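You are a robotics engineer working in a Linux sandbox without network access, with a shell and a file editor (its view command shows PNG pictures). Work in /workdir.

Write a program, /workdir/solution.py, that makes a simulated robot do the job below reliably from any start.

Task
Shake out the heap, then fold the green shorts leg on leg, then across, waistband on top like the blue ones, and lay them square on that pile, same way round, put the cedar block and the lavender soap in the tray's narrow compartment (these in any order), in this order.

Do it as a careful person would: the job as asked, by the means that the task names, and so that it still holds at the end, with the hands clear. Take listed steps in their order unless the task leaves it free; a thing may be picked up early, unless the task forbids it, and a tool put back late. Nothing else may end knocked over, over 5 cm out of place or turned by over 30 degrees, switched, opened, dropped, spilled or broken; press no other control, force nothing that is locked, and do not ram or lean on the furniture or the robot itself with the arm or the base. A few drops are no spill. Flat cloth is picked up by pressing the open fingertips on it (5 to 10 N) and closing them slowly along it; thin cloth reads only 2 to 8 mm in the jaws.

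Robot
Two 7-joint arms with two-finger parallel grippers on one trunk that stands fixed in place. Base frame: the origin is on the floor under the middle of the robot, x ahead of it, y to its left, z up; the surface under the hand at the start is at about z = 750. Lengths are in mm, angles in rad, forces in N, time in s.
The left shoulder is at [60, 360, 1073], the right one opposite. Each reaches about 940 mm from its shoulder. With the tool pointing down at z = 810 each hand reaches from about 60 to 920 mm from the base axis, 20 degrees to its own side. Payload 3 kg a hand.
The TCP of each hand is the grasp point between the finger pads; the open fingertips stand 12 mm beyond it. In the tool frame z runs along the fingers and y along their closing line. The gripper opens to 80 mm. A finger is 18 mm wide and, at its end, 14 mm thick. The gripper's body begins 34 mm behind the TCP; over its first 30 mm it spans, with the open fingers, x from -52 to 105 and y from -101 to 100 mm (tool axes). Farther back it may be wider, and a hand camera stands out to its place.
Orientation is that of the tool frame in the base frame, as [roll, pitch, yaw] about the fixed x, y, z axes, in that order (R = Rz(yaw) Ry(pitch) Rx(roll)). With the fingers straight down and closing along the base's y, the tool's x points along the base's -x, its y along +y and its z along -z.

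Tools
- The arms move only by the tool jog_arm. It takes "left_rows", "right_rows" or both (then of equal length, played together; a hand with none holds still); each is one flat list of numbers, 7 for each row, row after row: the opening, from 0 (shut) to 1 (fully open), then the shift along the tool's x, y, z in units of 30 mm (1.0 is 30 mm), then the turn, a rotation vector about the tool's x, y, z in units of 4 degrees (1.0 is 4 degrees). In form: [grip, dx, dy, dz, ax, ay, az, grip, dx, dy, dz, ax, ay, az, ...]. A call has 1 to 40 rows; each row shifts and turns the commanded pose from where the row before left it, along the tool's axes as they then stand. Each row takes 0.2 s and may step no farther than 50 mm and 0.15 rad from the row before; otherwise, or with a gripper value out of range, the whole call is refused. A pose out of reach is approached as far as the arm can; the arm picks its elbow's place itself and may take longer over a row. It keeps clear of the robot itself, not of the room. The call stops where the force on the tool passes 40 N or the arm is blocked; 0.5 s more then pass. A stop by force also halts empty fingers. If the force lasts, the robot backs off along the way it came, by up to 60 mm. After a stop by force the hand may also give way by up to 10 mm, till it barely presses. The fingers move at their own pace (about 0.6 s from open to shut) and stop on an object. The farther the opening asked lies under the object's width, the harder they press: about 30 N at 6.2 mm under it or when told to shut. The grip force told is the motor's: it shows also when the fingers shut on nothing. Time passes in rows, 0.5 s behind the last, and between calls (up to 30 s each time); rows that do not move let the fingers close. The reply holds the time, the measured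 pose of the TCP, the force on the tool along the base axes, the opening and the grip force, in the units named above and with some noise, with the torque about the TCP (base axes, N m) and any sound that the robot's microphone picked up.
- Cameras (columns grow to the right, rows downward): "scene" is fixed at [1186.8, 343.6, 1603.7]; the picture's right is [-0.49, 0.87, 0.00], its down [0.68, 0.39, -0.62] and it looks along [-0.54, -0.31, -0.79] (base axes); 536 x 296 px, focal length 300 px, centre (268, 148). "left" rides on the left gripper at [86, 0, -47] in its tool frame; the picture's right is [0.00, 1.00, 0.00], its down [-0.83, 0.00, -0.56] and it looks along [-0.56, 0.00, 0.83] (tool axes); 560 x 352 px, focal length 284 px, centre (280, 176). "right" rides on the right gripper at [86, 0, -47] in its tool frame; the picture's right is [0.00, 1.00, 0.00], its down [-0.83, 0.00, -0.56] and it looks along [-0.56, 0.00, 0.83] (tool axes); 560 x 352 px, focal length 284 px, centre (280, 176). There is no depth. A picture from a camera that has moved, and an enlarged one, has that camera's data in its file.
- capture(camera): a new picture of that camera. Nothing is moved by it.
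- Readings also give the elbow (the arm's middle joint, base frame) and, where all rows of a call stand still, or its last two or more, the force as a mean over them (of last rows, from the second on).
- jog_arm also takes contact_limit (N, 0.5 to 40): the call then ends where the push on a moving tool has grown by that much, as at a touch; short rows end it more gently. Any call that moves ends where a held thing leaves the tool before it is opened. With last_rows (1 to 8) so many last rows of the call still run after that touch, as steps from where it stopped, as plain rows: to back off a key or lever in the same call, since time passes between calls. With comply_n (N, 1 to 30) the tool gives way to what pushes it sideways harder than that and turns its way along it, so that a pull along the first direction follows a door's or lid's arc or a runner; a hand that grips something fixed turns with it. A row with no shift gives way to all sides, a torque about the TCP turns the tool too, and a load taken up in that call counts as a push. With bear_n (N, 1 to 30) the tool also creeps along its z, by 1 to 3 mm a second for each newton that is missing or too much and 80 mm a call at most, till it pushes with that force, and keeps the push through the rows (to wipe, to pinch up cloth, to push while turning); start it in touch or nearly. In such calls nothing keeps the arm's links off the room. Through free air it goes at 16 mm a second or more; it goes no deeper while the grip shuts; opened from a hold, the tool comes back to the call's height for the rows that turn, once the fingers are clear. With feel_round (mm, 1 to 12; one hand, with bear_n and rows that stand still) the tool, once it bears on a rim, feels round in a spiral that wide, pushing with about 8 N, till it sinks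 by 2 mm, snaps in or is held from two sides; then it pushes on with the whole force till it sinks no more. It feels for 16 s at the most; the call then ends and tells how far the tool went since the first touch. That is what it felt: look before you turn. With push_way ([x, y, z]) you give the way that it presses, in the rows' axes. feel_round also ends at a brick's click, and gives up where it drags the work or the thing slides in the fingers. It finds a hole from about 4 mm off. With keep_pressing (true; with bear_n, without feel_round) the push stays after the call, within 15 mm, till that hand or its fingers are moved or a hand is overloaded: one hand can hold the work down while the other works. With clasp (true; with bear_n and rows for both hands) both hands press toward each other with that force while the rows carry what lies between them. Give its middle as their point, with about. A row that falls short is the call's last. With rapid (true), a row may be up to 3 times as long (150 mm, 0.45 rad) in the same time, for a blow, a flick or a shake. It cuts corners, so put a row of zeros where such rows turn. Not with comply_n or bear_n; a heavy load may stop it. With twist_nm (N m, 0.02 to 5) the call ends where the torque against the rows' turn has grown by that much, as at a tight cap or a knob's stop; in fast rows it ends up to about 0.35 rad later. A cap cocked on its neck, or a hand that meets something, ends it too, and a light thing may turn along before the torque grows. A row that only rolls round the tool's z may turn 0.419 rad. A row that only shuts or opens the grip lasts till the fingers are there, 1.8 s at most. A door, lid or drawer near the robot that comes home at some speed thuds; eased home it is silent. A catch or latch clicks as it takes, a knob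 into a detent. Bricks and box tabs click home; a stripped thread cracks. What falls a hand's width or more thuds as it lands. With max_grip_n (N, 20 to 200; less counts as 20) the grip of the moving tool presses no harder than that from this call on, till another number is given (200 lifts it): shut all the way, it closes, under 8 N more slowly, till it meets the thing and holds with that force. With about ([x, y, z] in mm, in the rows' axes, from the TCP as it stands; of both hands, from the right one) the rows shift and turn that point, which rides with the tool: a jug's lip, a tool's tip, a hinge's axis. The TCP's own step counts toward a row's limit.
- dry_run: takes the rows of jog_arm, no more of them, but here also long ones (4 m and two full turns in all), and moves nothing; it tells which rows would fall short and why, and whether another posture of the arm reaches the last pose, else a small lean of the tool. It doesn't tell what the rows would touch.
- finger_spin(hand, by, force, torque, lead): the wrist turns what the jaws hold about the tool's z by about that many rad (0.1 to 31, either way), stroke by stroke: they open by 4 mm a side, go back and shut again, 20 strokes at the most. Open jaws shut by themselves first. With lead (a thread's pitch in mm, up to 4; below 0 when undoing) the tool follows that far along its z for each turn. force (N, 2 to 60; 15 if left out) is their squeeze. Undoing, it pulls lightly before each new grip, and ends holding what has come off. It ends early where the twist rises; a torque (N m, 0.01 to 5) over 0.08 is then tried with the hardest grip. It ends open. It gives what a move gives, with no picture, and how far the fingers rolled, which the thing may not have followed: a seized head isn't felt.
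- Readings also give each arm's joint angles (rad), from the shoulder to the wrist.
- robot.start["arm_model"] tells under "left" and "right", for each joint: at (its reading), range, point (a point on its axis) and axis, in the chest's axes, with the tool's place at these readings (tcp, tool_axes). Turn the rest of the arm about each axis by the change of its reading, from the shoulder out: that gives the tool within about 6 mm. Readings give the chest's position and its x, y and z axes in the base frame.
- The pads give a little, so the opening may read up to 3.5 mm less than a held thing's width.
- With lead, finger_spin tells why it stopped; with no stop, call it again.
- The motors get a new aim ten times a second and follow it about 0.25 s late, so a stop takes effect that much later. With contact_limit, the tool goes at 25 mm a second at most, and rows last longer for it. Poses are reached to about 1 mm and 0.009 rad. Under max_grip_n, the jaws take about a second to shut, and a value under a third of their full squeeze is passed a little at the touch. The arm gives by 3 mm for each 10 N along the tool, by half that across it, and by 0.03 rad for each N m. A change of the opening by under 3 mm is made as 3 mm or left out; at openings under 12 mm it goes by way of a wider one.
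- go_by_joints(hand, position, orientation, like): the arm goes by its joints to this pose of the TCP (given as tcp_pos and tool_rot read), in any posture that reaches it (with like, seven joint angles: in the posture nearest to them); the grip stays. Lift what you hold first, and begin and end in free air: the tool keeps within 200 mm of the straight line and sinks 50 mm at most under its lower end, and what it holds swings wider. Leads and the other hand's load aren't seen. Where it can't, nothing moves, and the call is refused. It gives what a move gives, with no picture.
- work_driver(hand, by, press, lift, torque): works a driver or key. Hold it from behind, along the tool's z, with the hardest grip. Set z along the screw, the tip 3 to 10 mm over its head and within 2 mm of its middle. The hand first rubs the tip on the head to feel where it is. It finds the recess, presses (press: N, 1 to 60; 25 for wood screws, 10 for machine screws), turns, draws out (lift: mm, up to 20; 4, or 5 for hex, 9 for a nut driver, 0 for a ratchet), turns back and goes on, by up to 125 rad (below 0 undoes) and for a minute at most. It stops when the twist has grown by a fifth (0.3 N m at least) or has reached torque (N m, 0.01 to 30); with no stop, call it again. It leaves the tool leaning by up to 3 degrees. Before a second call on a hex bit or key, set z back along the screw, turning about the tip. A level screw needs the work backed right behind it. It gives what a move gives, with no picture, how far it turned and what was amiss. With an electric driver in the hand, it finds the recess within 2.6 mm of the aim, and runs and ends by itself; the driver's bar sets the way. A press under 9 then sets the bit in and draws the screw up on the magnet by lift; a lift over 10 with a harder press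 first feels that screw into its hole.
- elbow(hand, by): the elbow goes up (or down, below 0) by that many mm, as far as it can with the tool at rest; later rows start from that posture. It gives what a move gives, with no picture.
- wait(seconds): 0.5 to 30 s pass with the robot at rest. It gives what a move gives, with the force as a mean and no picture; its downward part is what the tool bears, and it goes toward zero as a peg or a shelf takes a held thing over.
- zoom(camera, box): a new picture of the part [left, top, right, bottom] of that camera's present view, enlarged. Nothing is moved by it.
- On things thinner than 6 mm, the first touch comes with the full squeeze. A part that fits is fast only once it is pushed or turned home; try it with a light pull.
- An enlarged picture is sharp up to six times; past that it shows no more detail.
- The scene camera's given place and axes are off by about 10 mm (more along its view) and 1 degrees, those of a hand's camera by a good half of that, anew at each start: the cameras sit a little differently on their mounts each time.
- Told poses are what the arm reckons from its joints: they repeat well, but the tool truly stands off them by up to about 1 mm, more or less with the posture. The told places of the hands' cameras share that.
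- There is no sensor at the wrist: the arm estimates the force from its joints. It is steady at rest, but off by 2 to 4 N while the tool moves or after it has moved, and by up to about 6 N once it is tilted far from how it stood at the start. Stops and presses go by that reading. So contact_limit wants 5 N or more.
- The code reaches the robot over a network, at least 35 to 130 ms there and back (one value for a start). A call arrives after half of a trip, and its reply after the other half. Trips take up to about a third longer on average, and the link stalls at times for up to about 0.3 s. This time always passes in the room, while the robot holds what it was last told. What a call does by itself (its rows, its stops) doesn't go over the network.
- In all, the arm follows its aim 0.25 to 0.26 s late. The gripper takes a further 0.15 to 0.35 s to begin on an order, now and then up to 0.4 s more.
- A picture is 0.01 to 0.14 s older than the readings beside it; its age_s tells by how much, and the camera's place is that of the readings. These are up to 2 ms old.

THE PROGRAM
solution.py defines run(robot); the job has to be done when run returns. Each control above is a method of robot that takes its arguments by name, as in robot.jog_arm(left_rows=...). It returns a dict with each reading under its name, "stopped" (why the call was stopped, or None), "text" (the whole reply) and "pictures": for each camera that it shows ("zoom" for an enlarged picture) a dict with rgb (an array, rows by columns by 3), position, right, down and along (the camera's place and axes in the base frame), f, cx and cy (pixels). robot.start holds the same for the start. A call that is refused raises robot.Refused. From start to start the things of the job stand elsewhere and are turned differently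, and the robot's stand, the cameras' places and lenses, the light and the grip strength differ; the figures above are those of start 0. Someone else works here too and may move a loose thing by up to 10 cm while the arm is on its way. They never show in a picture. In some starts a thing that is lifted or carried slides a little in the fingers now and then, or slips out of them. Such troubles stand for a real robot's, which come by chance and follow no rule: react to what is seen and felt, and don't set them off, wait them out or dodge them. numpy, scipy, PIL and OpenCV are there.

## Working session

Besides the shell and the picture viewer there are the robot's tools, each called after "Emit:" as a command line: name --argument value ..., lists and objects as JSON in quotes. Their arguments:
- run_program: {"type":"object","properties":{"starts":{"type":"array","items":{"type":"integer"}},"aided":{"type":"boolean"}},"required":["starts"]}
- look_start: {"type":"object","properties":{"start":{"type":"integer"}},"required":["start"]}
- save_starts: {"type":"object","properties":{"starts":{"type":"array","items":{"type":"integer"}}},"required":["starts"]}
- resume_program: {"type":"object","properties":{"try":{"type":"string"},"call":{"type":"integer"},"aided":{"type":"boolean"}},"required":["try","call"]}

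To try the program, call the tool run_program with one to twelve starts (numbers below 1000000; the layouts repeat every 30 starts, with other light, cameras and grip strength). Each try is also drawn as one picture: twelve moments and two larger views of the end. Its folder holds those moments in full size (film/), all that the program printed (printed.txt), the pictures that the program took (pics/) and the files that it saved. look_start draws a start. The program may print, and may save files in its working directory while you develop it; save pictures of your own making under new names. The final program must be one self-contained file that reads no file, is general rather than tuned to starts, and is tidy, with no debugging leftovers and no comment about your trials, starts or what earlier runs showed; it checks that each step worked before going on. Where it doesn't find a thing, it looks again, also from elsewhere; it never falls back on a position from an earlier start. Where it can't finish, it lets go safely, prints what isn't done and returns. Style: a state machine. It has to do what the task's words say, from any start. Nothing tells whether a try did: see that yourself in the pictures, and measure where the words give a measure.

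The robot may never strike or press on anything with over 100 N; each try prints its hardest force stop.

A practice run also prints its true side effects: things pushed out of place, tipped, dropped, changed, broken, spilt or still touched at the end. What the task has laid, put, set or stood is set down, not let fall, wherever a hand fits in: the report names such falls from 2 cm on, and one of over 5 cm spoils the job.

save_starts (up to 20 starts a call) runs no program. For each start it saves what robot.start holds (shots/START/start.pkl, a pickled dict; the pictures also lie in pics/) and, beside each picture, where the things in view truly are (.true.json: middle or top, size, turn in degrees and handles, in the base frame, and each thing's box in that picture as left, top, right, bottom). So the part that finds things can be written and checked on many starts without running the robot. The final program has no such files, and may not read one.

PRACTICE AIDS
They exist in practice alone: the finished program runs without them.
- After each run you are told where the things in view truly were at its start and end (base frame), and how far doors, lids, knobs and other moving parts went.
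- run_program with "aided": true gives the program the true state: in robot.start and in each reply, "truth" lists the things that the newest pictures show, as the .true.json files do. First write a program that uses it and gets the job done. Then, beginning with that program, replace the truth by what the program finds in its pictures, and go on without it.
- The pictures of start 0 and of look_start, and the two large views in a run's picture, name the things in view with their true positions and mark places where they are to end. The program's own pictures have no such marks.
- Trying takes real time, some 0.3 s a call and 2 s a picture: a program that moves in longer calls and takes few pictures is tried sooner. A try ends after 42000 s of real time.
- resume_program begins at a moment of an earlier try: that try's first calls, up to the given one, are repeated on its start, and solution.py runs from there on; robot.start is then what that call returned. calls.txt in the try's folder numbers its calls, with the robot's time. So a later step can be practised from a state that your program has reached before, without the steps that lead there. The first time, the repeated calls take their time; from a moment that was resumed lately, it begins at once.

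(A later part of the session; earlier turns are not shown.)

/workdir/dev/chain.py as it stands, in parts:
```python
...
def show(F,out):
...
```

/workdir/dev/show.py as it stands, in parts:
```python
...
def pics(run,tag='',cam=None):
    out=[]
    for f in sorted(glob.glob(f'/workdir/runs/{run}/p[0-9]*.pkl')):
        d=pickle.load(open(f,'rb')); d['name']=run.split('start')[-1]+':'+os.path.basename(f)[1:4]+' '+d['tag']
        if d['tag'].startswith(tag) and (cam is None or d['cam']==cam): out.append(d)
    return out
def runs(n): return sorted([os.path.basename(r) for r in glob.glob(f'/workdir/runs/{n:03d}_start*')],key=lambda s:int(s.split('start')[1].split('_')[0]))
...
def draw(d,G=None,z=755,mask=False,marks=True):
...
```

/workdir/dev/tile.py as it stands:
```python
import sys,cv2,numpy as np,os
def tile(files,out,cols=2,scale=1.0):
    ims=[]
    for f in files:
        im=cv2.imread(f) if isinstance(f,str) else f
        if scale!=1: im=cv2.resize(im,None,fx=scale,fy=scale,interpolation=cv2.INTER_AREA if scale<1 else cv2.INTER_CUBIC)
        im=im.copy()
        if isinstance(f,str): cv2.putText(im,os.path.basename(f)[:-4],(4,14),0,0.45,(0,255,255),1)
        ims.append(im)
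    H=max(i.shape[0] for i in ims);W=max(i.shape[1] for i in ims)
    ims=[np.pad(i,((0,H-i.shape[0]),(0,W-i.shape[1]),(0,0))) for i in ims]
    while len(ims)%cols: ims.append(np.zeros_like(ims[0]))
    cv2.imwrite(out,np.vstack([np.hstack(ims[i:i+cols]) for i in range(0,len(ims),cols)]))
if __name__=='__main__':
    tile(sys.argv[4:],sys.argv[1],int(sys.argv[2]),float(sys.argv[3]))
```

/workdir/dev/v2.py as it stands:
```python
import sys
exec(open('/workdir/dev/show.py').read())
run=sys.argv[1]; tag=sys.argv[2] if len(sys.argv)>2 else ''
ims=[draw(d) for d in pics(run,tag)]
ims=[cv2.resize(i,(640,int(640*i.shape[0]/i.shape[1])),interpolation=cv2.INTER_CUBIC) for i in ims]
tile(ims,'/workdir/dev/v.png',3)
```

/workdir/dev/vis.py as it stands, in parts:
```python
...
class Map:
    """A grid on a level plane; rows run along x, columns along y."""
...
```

View /workdir/start0/pics/000_scene.png

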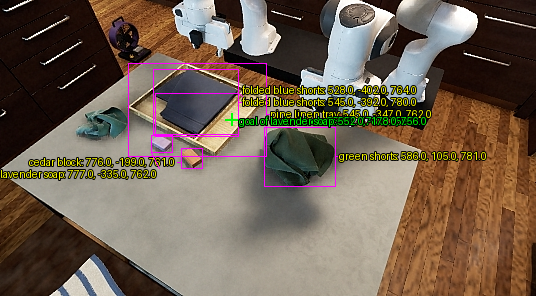

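```bash
cd /workdir; cat shots/0/pics/000_scene.true.json; ls runs/007_start1 runs/006_start1; cat runs/007_start1/log.txt; cat runs/006_start1/log.txt | cut -c1-260
```

```text
{"time_s": 0.0, "things": [{"name": "green shorts", "centre": [586.0, 105.0, 781.0], "corners": [[692.0, 53.0, 800.0], [626.0, 227.0, 752.0], [456.0, 164.0, 761.0], [541.0, -20.0, 758.0]], "top_z": 861.0, "own_corners": [[633.0, 90.0, 751.0], [623.0, 213.0, 751.0], [514.0, 226.0, 755.0], [488.0, 66.0, 752.0]], "lies_open": 0.19, "neck": [561.0, 175.0, 751.0], "box": [264, 127, 335, 186]}, {"name": "cedar block", "centre": [776.0, -199.0, 761.0], "size": [70.0, 40.0, 22.0], "yaw": -108.0, "tilt": 0, "foot_top_z": [750.0, 772.0], "box": [181, 148, 202, 168]}, {"name": "tray's narrow compartment", "top": [552.0, -178.0, 756.0], "size": [86.0, 324.0], "yaw": -92.0}, {"name": "lavender soap", "centre": [777.0, -335.0, 762.0], "size": [66.0, 42.0, 24.0], "yaw": -93.0, "tilt": 0, "foot_top_z": [750.0, 774.0], "box": [151, 135, 172, 152]}, {"name": "folded blue shorts", "centre": [545.0, -392.0, 780.0], "size": [317.0, 278.0, 16.0], "yaw": -92.0, "tilt": 0, "foot_top_z": [772.0, 788.0], "box": [153, 69, 238, 134]}, {"name": "pine linen tray", "centre": [545.0, -347.0, 762.0], "size": [440.0, 340.0, 24.0], "yaw": -92.0, "tilt": 0, "foot_top_z": [750.0, 774.0], "box": [128, 63, 266, 156]}, {"name": "folded blue shorts", "centre": [528.0, -402.0, 764.0], "size": [317.0, 278.0, 16.0], "yaw": -93.0, "tilt": 0, "foot_top_z": [753.0, 774.0], "box": [155, 93, 238, 136]}]}runs/006_start1:
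calls.txt
film
film.png
log.txt
p002.pkl
p009.pkl
p017.pkl
p023.pkl
p027.pkl
p028.pkl
p029.pkl
p031.pkl
p032.pkl
p033.pkl
p040.pkl
p044.pkl
p045.pkl
p046.pkl
p048.pkl
p049.pkl
p050.pkl
pics
printed.txt
solution.py

runs/007_start1:
calls.txt
film
film.png
log.txt
p002.pkl
p004.pkl
p007.pkl
p009.pkl
p011.pkl
p014.pkl
p015.pkl
p016.pkl
p017.pkl
p018.pkl
p019.pkl
pics
printed.txt
solution.py
Fri Jan  1 11:40:45 2027
[1 81.2s 971r] hang L(368 337 1264) g5.3 f(0 -0 -0) R(370 22 1263) g2.7 f(0 -0 -1) | 316 412 843 / 364 41 779 / 371 24 1235 / 380 366 1223 / 395 217 1227 0.12 1282.0 
[2] capture scene hang
[3 84.8s 1014r] fling0 L(386 338 781) g5.3 f(0 -1 1) R(387 22 780) g2.7 f(-2 -0 2) | 756 398 763 / 838 44 764 / 402 25 756 / 414 380 759 / 418 214 773 0.69 803.0 
[4] capture scene fling0
[5 88.0s 1056r] edge L(301 337 1230) g5.3 f(0 0 -1) R(302 22 1229) g2.7 f(1 1 -1) | 278 388 805 / 287 50 749 / 304 24 1200 / 314 369 1189 / 330 218 1192 0.12 1249.0 
[6 93.7s 1123r] edge L(821 340 811) g5.3 f(-1 0 -0) R(823 21 810) g2.7 f(-2 1 0) | 425 442 766 / 373 16 765 / 832 28 785 / 822 377 769 / 851 221 775 0.79 830.0 
[7] capture scene edge
[8 98.5s 1177r] hang L(367 337 1264) g5.3 f(-0 -0 -1) R(369 22 1264) g2.7 f(0 1 -0) | 317 402 838 / 336 35 778 / 370 25 1234 / 379 368 1222 / 396 218 1225 0.11 1284.0 
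[9] capture scene hang
[10 102.5s 1223r] fling1 L(386 338 781) g5.3 f(0 -1 2) R(388 22 781) g2.7 f(-1 0 -0) | 746 436 761 / 848 41 763 / 404 27 756 / 412 383 755 / 420 215 774 0.71 800.0 
[11] capture scene fling1
[12 104.2s 1239r] fling1 L(386 338 781) g48.3 f(-1 -0 1) R(388 22 781) g48.3 f(-1 -0 -0) | 746 436 761 / 848 41 763 / 387 25 767 / 412 384 758 / 379 208 787 0.74 791.0 
[13 107.2s 1256r] look L(481 194 1301) g80.2 f(-0 -0 0) R(482 -304 1101) g80.2 f(-0 -1 0) | 746 436 761 / 848 41 763 / 387 25 767 / 392 369 786 / 352 205 777 0.76 803.0 
[14] capture left look
[15] capture scene look
[16] zoom left look
[17] zoom left look
[18] zoom left look
[19] zoom left look
Fri Jan  1 11:46:12 2027
variant 7
[1 1.8s 2r] start L(540 330 1080) g80.2 f(-0 -0 -1) R(500 -260 1079) g80.2 f(1 0 -1) | 530 158 751 / 550 50 751 / 561 39 783 / 470 115 752 / 610 37 807 0.22 854.0 
[2] capture left hand0
tip left [475. 269.] [476. 247.] 100
[3 3.0s 4r] hand0 L(475 247 867) g60.0 f(-0 0 2) R(500 -260 1080) g80.2 f(-2 0 -0) | 530 158 751 / 550 50 751 / 561 39 783 / 470 115 752 / 610 37 807 0.22 854.0 
[4 4.2s 24r] hand0 L(477 246 772) g60.0 f(-0 0 2) R(500 -260 1080) g80.2 f(-1 2 -1) | 530 158 751 / 550 50 751 / 560 39 783 / 470 114 752 / 610 38 808 0.22 854.0 
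[5 8.8s 195r] hand0 L(477 246 765) g10.3 f(-0 0 9) R(500 -260 1080) g80.2 f(-1 3 -0) | 530 157 751 / 550 50 751 / 561 40 784 / 469 114 752 / 609 41 811 0.21 854.0 
NEAREST [105. 210. 224. 133.] 10.3
[6 11.7s 285r] hand0 L(501 -18 1457) g8.4 f(2 -1 -4) R(500 -260 1080) g80.2 f(-1 1 -0) | 489 26 1275 / 546 -3 900 / 503 -133 1002 / 455 50 1273 / 421 -88 1162 0.14 1463.0 
[7 13.5s 331r] hand0 L(501 -18 1458) g8.4 f(1 -1 -2) R(500 -260 1080) g80.2 f(-1 -0 1) | 506 37 1283 / 479 32 905 / 445 -67 999 / 483 72 1284 / 393 -31 1169 0.11 1465.0 
[8 17.4s 436r] hand0 L(499 311 1088) g8.4 f(1 -1 -1) R(500 -260 1080) g80.2 f(0 0 1) | 482 363 905 / 499 83 751 / 469 73 792 / 439 384 907 / 441 249 785 0.19 1093.0 
[9] capture right hand1
tip right [479.  25.] [487.  46.] -117
[10 19.1s 482r] hand1 L(500 309 1088) g8.4 f(-1 -0 -1) R(487 46 867) g60.0 f(-0 -0 0) | 485 363 907 / 499 83 751 / 469 73 792 / 443 385 908 / 442 249 786 0.19 1094.0 
[11 20.2s 512r] hand1 L(500 310 1088) g8.4 f(-1 -0 -1) R(488 46 772) g60.0 f(-2 -0 1) | 481 364 906 / 499 83 751 / 467 72 789 / 437 384 908 / 441 249 786 0.19 1093.0 
[12 24.0s 623r] hand1 L(500 310 1088) g8.4 f(-1 -0 -1) R(489 46 767) g8.4 f(-2 -1 7) | 478 359 904 / 515 85 751 / 472 68 793 / 434 377 905 / 436 233 790 0.18 1093.0 
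NEAREST [341.  49.  38. 362.] 8.4
[13 26.3s 691r] hand1 L(500 311 1087) g80.2 f(-0 0 1) R(488 46 767) g8.4 f(-1 -1 6) | 472 365 751 / 515 85 751 / 475 70 797 / 397 382 754 / 428 228 754 0.28 825.0 
[14 28.9s 781r] hand1 L(500 421 1077) g80.2 f(0 -1 1) R(502 173 1456) g6.8 f(1 0 -1) | 492 274 867 / 520 198 1415 / 422 315 1200 / 583 216 926 / 539 292 1073 0.13 1470.0 
[15 30.7s 835r] hand1 L(499 421 1078) g80.2 f(0 -0 1) R(502 173 1456) g6.8 f(-0 2 -3) | 441 288 867 / 521 197 1415 / 396 231 1194 / 570 256 925 / 519 308 1077 0.11 1470.0 
[16 34.3s 939r] hand1 L(499 421 1077) g80.2 f(0 0 -0) R(501 -159 1088) g6.5 f(-1 2 -1) | 471 244 756 / 512 -149 1032 / 440 14 828 / 580 98 753 / 592 63 768 0.24 1100.0 
[17] capture left hand2
tip left [479. 252.] [473. 230.] 77
[18 36.5s 1006r] hand2 L(473 232 864) g60.0 f(-0 0 0) R(501 -158 1088) g6.5 f(1 -0 -0) | 471 244 756 / 511 -148 1032 / 441 16 828 / 580 98 753 / 592 62 768 0.24 1100.0 
[19 38.4s 1058r] hand2 L(472 231 769) g60.0 f(1 1 1) R(501 -158 1088) g6.5 f(0 0 -2) | 470 244 755 / 512 -149 1032 / 441 16 828 / 580 98 753 / 592 62 768 0.24 1100.0 
[20 43.4s 1205r] hand2 L(472 230 764) g4.6 f(1 -0 7) R(501 -159 1088) g6.5 f(0 1 -2) | 474 239 765 / 512 -149 1032 / 440 18 830 / 580 98 753 / 592 63 768 0.23 1100.0 
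NEAREST [  9. 466. 225. 171.] 4.6
[21 46.8s 1311r] HH L(760 470 1287) g4.6 f(-1 -2 -1) R(762 -126 1287) g6.5 f(0 0 -0) | 761 479 1289 / 784 -112 1236 / 838 -91 985 / 808 261 887 / 797 82 925 0.18 1300.0 
[22 50.0s 1401r] HH L(761 470 1286) g4.6 f(-1 -1 0) R(762 -126 1286) g6.5 f(1 2 -2) | 762 479 1288 / 784 -116 1235 / 852 -94 985 / 837 261 888 / 825 81 925 0.23 1298.0 
[23] capture scene HH
[24 53.9s 1518r] HH L(350 471 818) g4.6 f(-0 -0 1) R(350 -130 819) g6.5 f(-0 0 1) | 350 480 819 / 364 -125 763 / 647 -91 761 / 649 243 751 / 679 93 751 0.63 832.0 
[25 56.2s 1582r] HH L(351 470 818) g64.2 f(0 0 1) R(350 -130 819) g64.2 f(-0 1 0) | 316 445 719 / 374 -124 752 / 647 -91 761 / 649 243 751 / 679 93 751 0.66 799.0 
[26 58.2s 1590r] lookHH L(621 449 1197) g80.2 f(1 0 0) R(602 -128 1198) g80.2 f(1 -1 1) | 316 445 719 / 374 -124 752 / 647 -91 761 / 649 243 751 / 679 93 751 0.66 799.0 
[27] capture left lookHH
[28] capture right lookHH
[29] capture scene lookHH
[30 60.5s 1595r] lookHH L(623 108 1190) g80.2 f(-2 0 1) R(502 -329 1099) g80.2 f(1 0 -0) | 316 445 719 / 374 -124 752 / 647 -91 761 / 649 243 751 / 679 93 751 0.66 799.0 
[31] capture left lookHH
[32] zoom left lookHH
[33] zoom left lookHH
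{'left': (array([646.64660638, 213.974812  ]), -78.6900675259798, array([ 0., -0.])), 'right': (array([643.91585885, -62.04334147]), 80.13419305691565, array([0., 0.]))}
[34 63.2s 1599r] WW L(601 380 1048) g80.2 f(1 1 1) R(502 -328 1099) g80.2 f(3 -0 -1) | 316 445 719 / 374 -124 752 / 647 -91 761 / 649 243 751 / 679 93 751 0.66 799.0 
[35 65.5s 1601r] WW L(648 213 864) g55.9 f(-1 1 0) R(644 -60 863) g55.9 f(-2 -1 -0) | 316 445 719 / 374 -124 752 / 647 -91 761 / 649 243 751 / 679 93 751 0.66 799.0 
[36 66.8s 1618r] WW L(647 214 769) g55.9 f(1 1 1) R(644 -61 768) g55.9 f(-2 0 1) | 316 445 719 / 374 -124 752 / 647 -90 761 / 649 243 751 / 679 93 751 0.66 799.0 
[37 75.2s 1942r] WW L(647 213 766) g8.4 f(-1 -1 7) R(644 -60 765) g3.8 f(-1 -0 7) | 313 438 727 / 379 -123 752 / 658 -79 764 / 646 243 751 / 677 88 752 0.64 799.0 
[38 77.8s 2028r] WW L(715 344 1295) g5.3 f(1 -5 -2) R(714 18 1296) g3.0 f(-2 5 -2) | 653 455 881 / 690 48 822 / 724 22 1272 / 724 377 1255 / 747 218 1277 0.13 1313.0 
[39 81.1s 2118r] WW L(715 346 1295) g5.3 f(1 -6 -3) R(715 16 1297) g2.7 f(-2 4 -0) | 755 469 880 / 923 64 870 / 726 25 1272 / 726 385 1255 / 745 220 1278 0.28 1314.0 
[40] capture scene WW
[41 84.0s 2202r] WW L(746 348 1136) g5.3 f(-0 2 -1) R(747 13 1135) g0.4 f(1 -0 -0) | 680 399 757 / 684 202 763 / 768 293 853 / 751 384 1093 / 771 300 1037 0.14 1152.0 stopped in row 12 (right hand): the held thing left the tool; the commanded pose is now the m
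[42 86.3s 2273r] WW L(746 348 1135) g63.8 f(0 1 0) R(747 13 1135) g64.6 f(0 0 1) | 677 398 753 / 682 202 763 / 731 193 769 / 749 418 811 / 792 259 798 0.17 850.0 
[43 88.6s 2283r] lookWW L(620 450 1199) g79.8 f(1 1 0) R(600 -130 1199) g80.2 f(-0 0 -0) | 677 398 753 / 682 202 763 / 731 193 769 / 749 418 811 / 792 259 798 0.17 850.0 
[44] capture left lookWW
[45] capture right lookWW
[46] capture scene lookWW
[47 90.2s 2287r] lookWW L(621 107 1192) g79.8 f(-1 2 1) R(500 -330 1099) g80.2 f(-2 -1 2) | 677 398 753 / 682 202 763 / 731 193 769 / 749 418 811 / 792 259 798 0.17 850.0 
[48] capture left lookWW
[49] zoom left lookWW
[50] zoom left lookWW
```

```bash
cd /workdir; python3 dev/v2.py 007_start1; cp dev/v.png dev/m0.png; python3 dev/v2.py 008_start0; cp dev/v.png dev/m1.png
```

```text
(no output)
```

View /workdir/dev/m0.png

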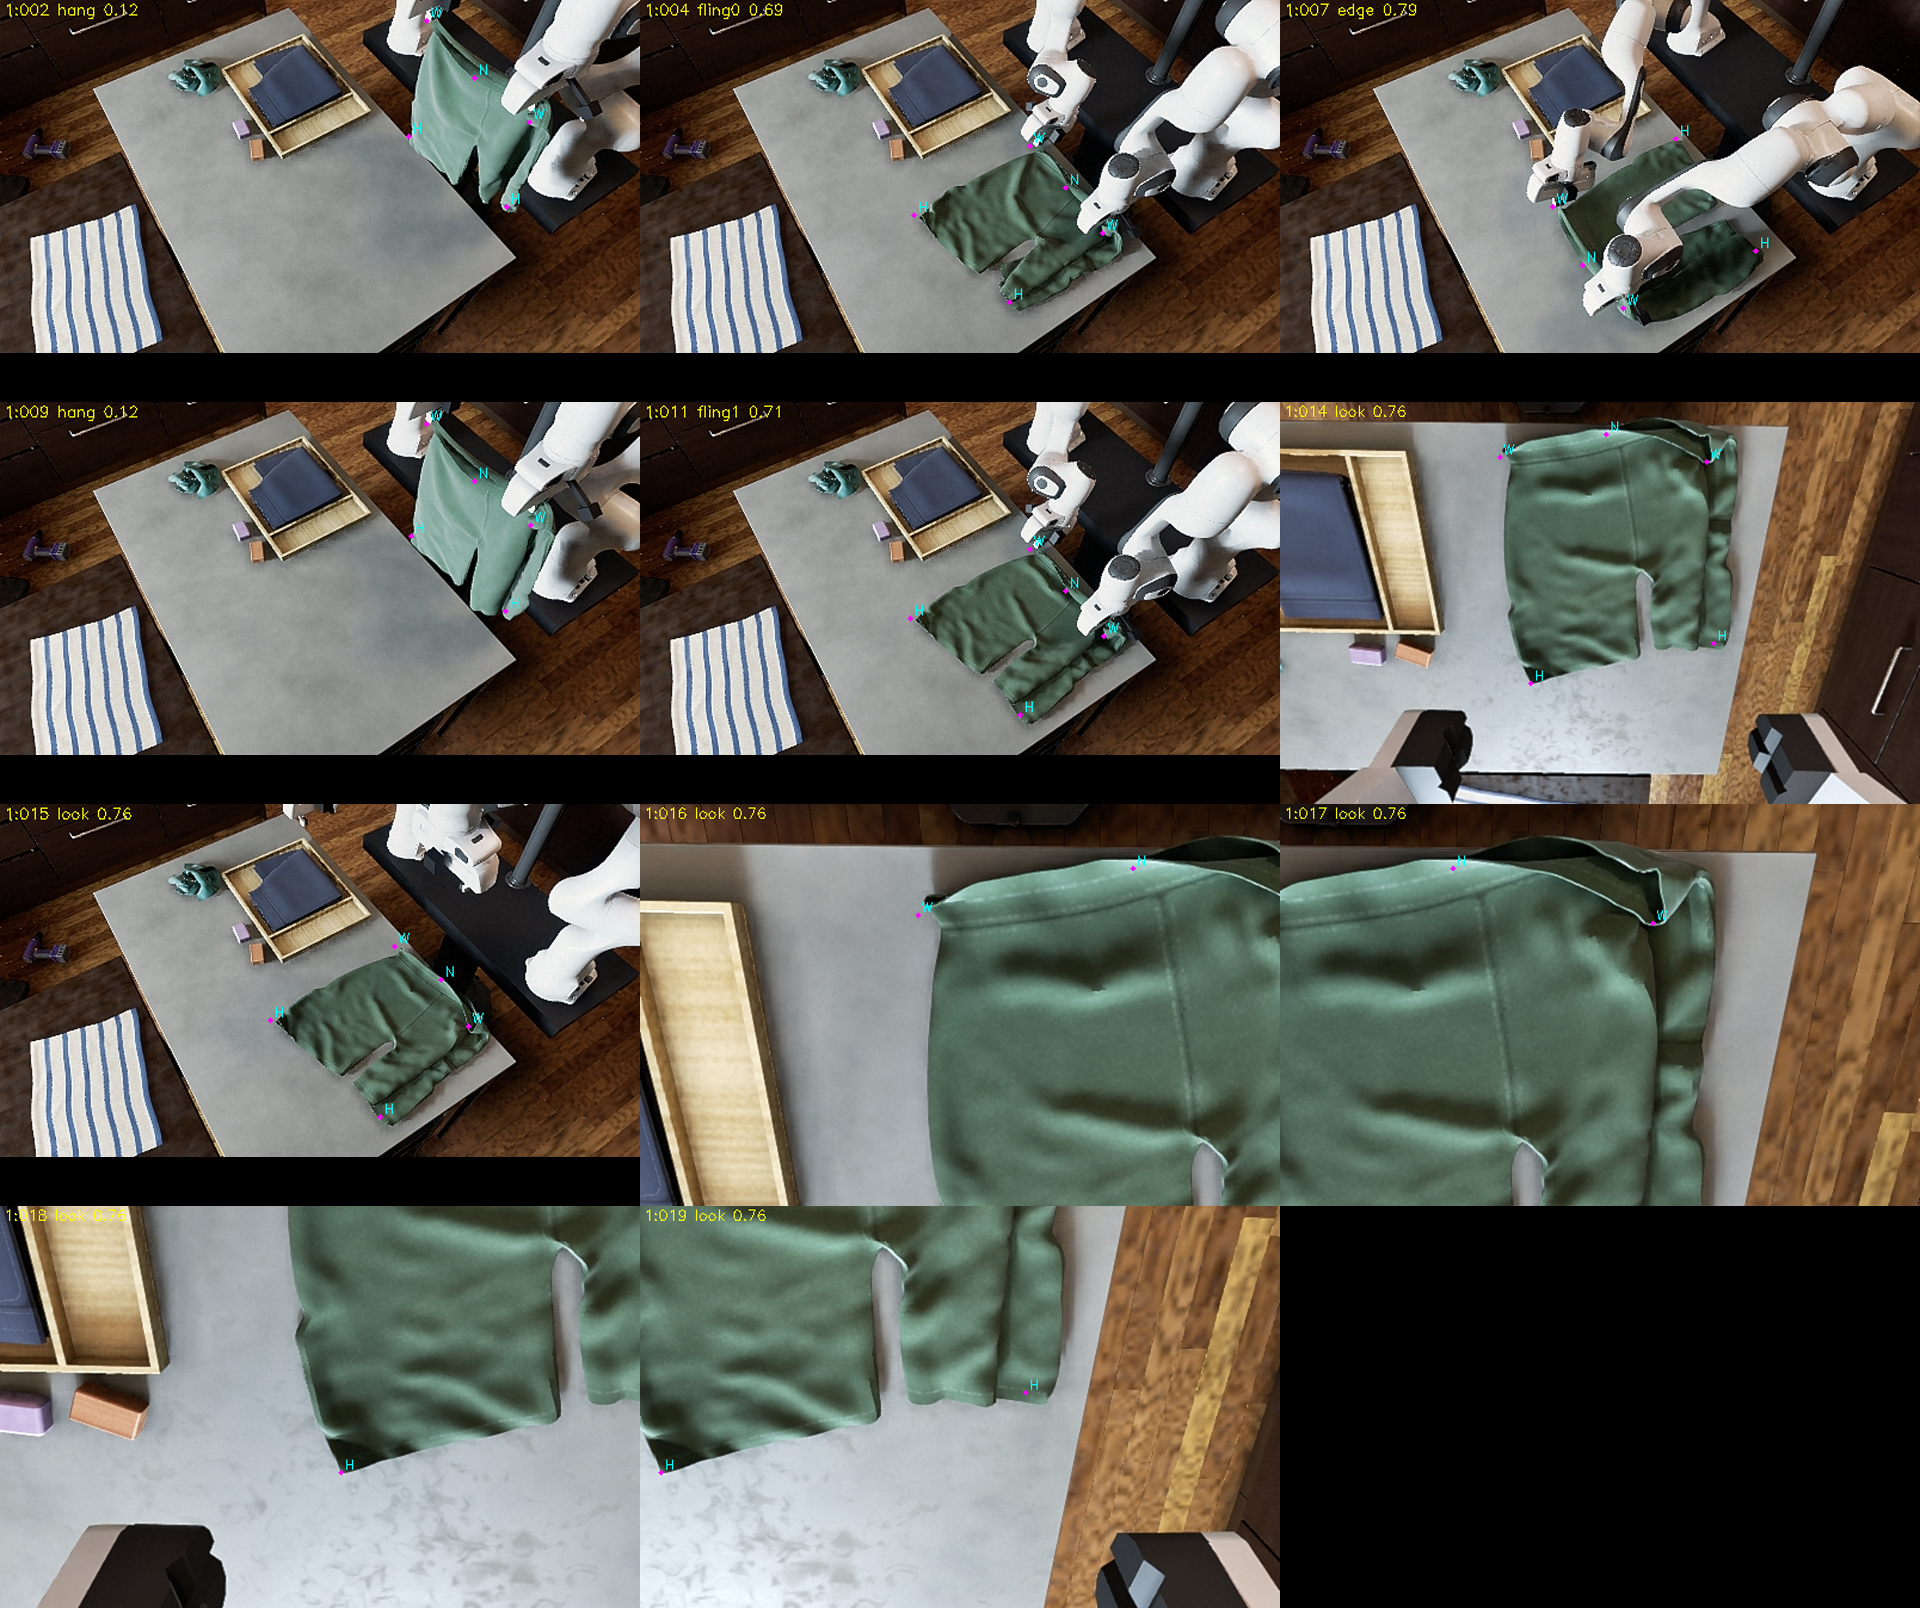

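View /workdir/dev/m1.png

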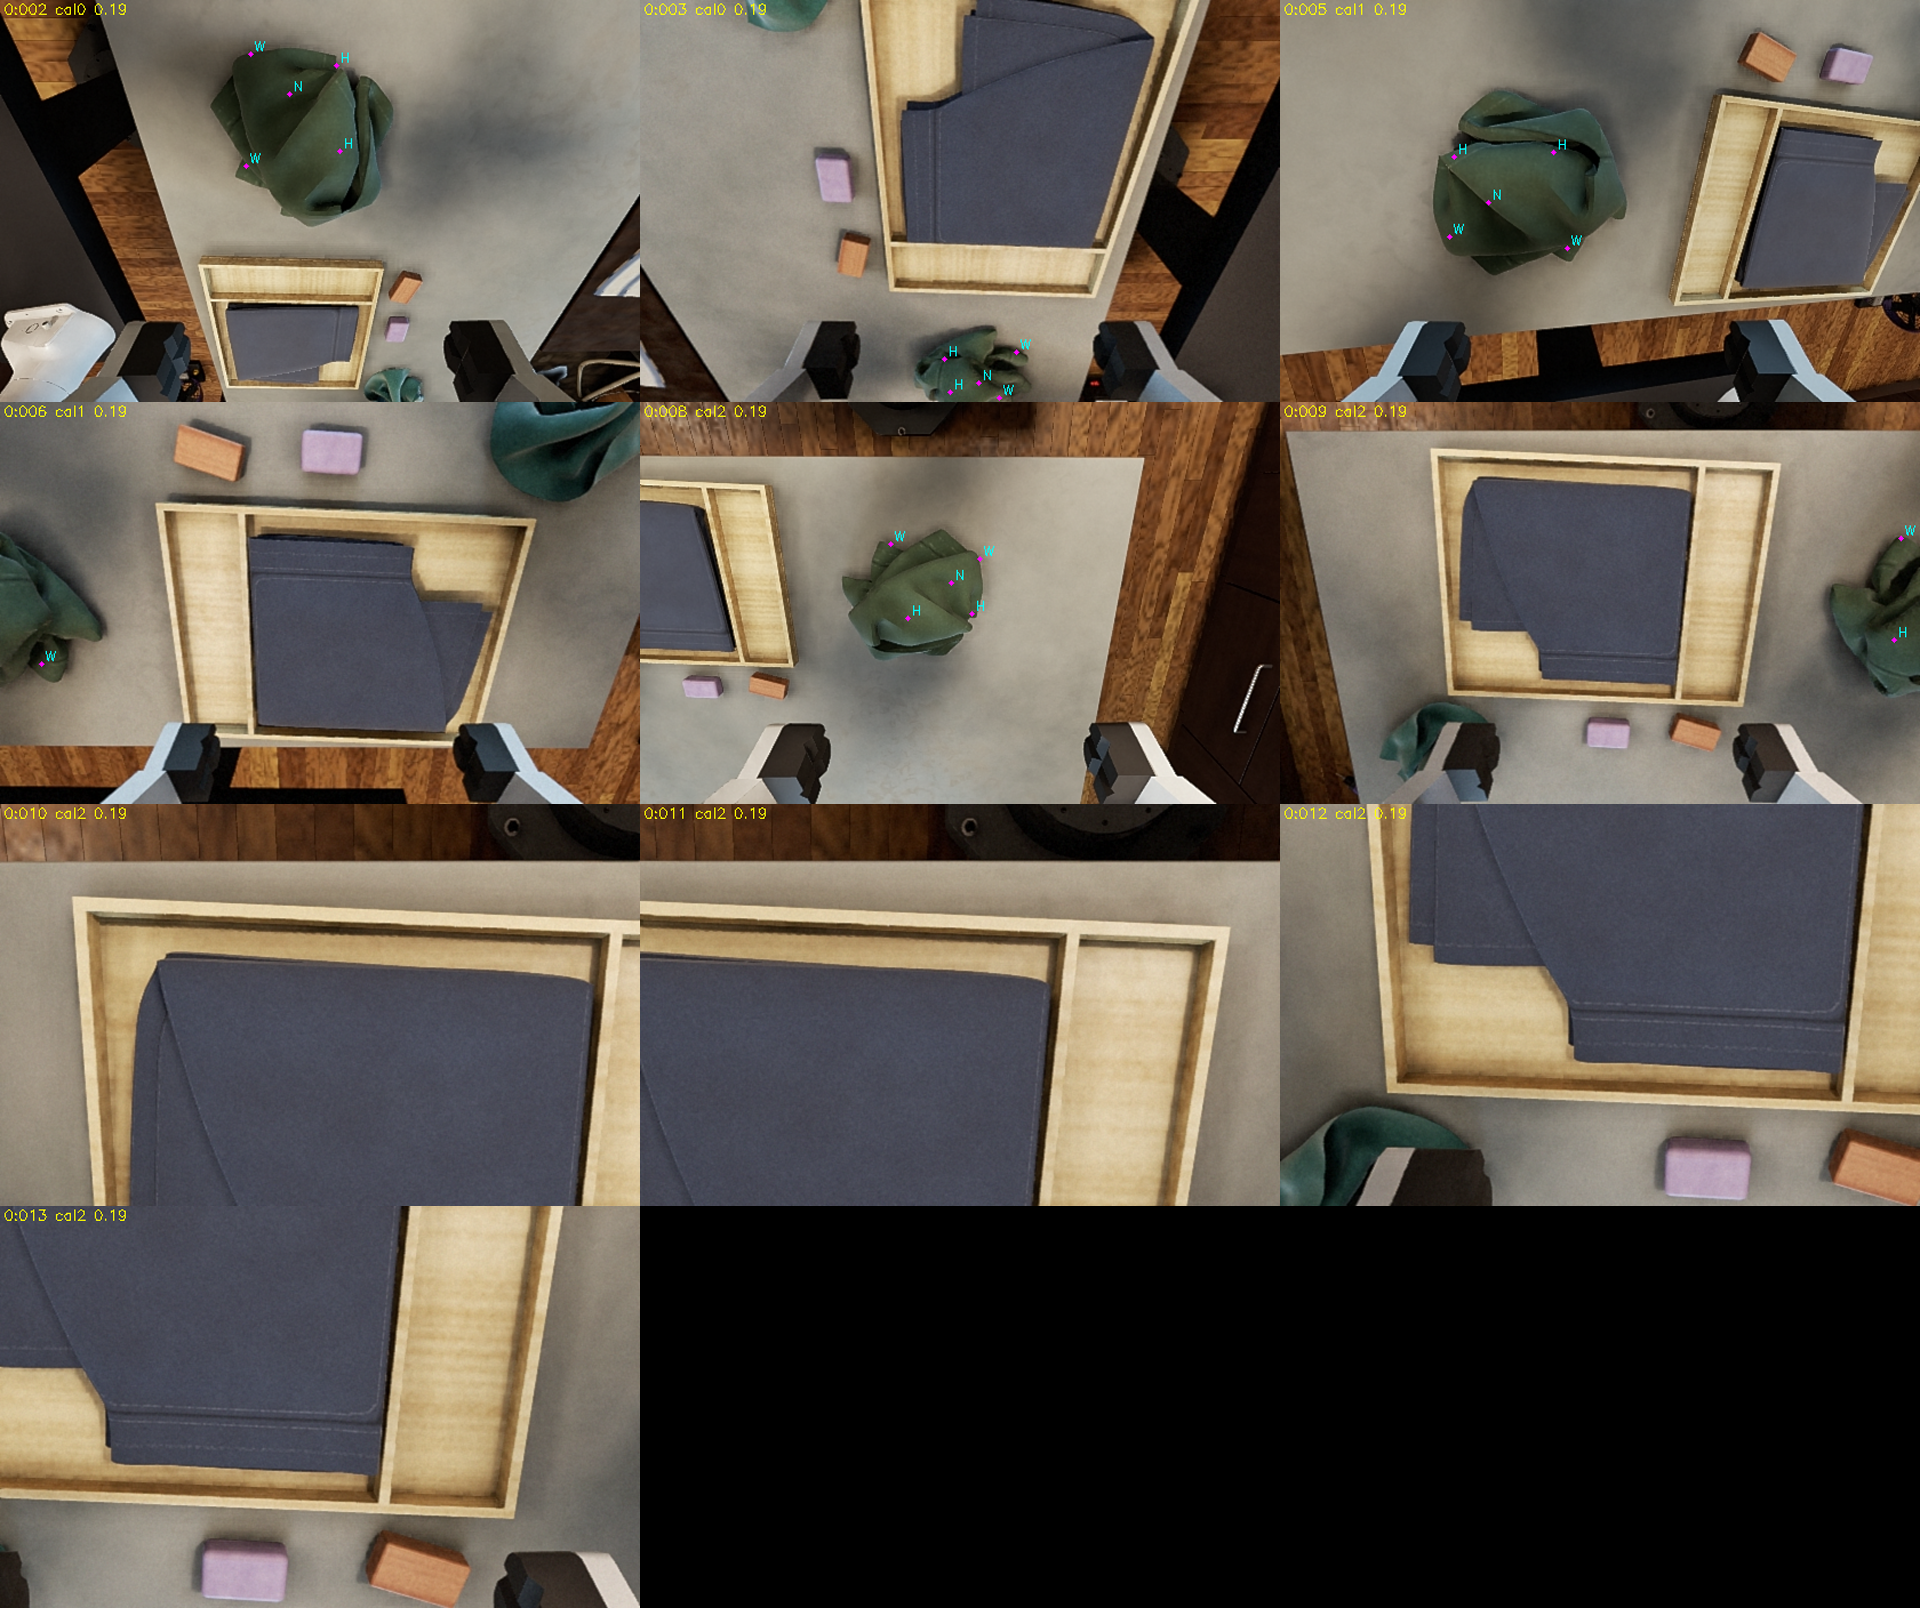

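```bash
cd /workdir; cat > dev/t.py <<'E'
exec(open('/workdir/dev/show.py').read())
G=Map(280,1000,-250,600,2.2)
ims=[]
for r in runs(6):
    for tag in('lookHH','lookWW'):
        ds=[d for d in pics(r,tag,'left')]
        if len(ds)>1: ims.append(draw(ds[1],G))
tile(ims,'/workdir/dev/v.png',5)
E
python3 dev/t.py; for r in runs/006_start*; do echo $r $(grep NEAREST $r/log.txt | sed 's/NEAREST//'); done
```

```text
runs/006_start0 [135. 34. 64. 170.] 7.3 [132. 444. 313. 37.] 3.1 [270. 30. 390. 495.] 4.7 [101. 481. 302. 33.] 8.8
runs/006_start1 [105. 210. 224. 133.] 10.3 [341. 49. 38. 362.] 8.4 [ 9. 466. 225. 171.] 4.6
runs/006_start11 [118. 225. 234. 100.] 9.0 [417. 105. 231. 365.] 2.9 [ 24. 393. 377. 134.] 6.8
runs/006_start12 [177. 75. 59. 153.] 6.9 [ 16. 402. 315. 226.] 3.3 [554. 22. 94. 356.] 4.2 [ 19. 525. 327. 165.] 7.5
runs/006_start14 [107. 212. 225. 138.] 6.6 [319. 36. 126. 367.] 6.6 [ 65. 359. 413. 157.] 6.6
runs/006_start16 [107. 211. 218. 88.] 8.6 [420. 67. 62. 359.] 4.3 [ 56. 373. 283. 29.] 9.4 [266. 14. 236. 376.] 3.1
runs/006_start2 [119. 225. 232. 98.] 8.1 [369. 33. 29. 326.] 7.0 [ 22. 289. 515. 382.] 7.0
runs/006_start3 [172. 70. 55. 150.] 7.8 [ 41. 382. 302. 224.] 4.7 [457. 49. 182. 282.] 7.3 [ 66. 374. 282. 91.] 4.7
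runs/006_start4 [ 99. 202. 217. 126.] 8.5 [350. 18. 64. 331.] 7.4 [119. 77. 88. 144.] 7.8
runs/006_start6 [142. 40. 66. 179.] 6.1 [ 41. 457. 328. 129.] 6.8 [496. 27. 109. 403.] 3.8
runs/006_start7 [175. 69. 58. 155.] 10.6 [ 52. 387. 290. 223.] 4.9 [460. 47. 205. 378.] 9.9 [ 22. 378. 271. 61.] 4.2
runs/006_start9 [139. 41. 65. 175.] 3.5 [117. 467. 372. 169.] 8.6 [388. 83. 187. 350.] 4.5 [ 91. 430. 434. 269.] 4.8
```

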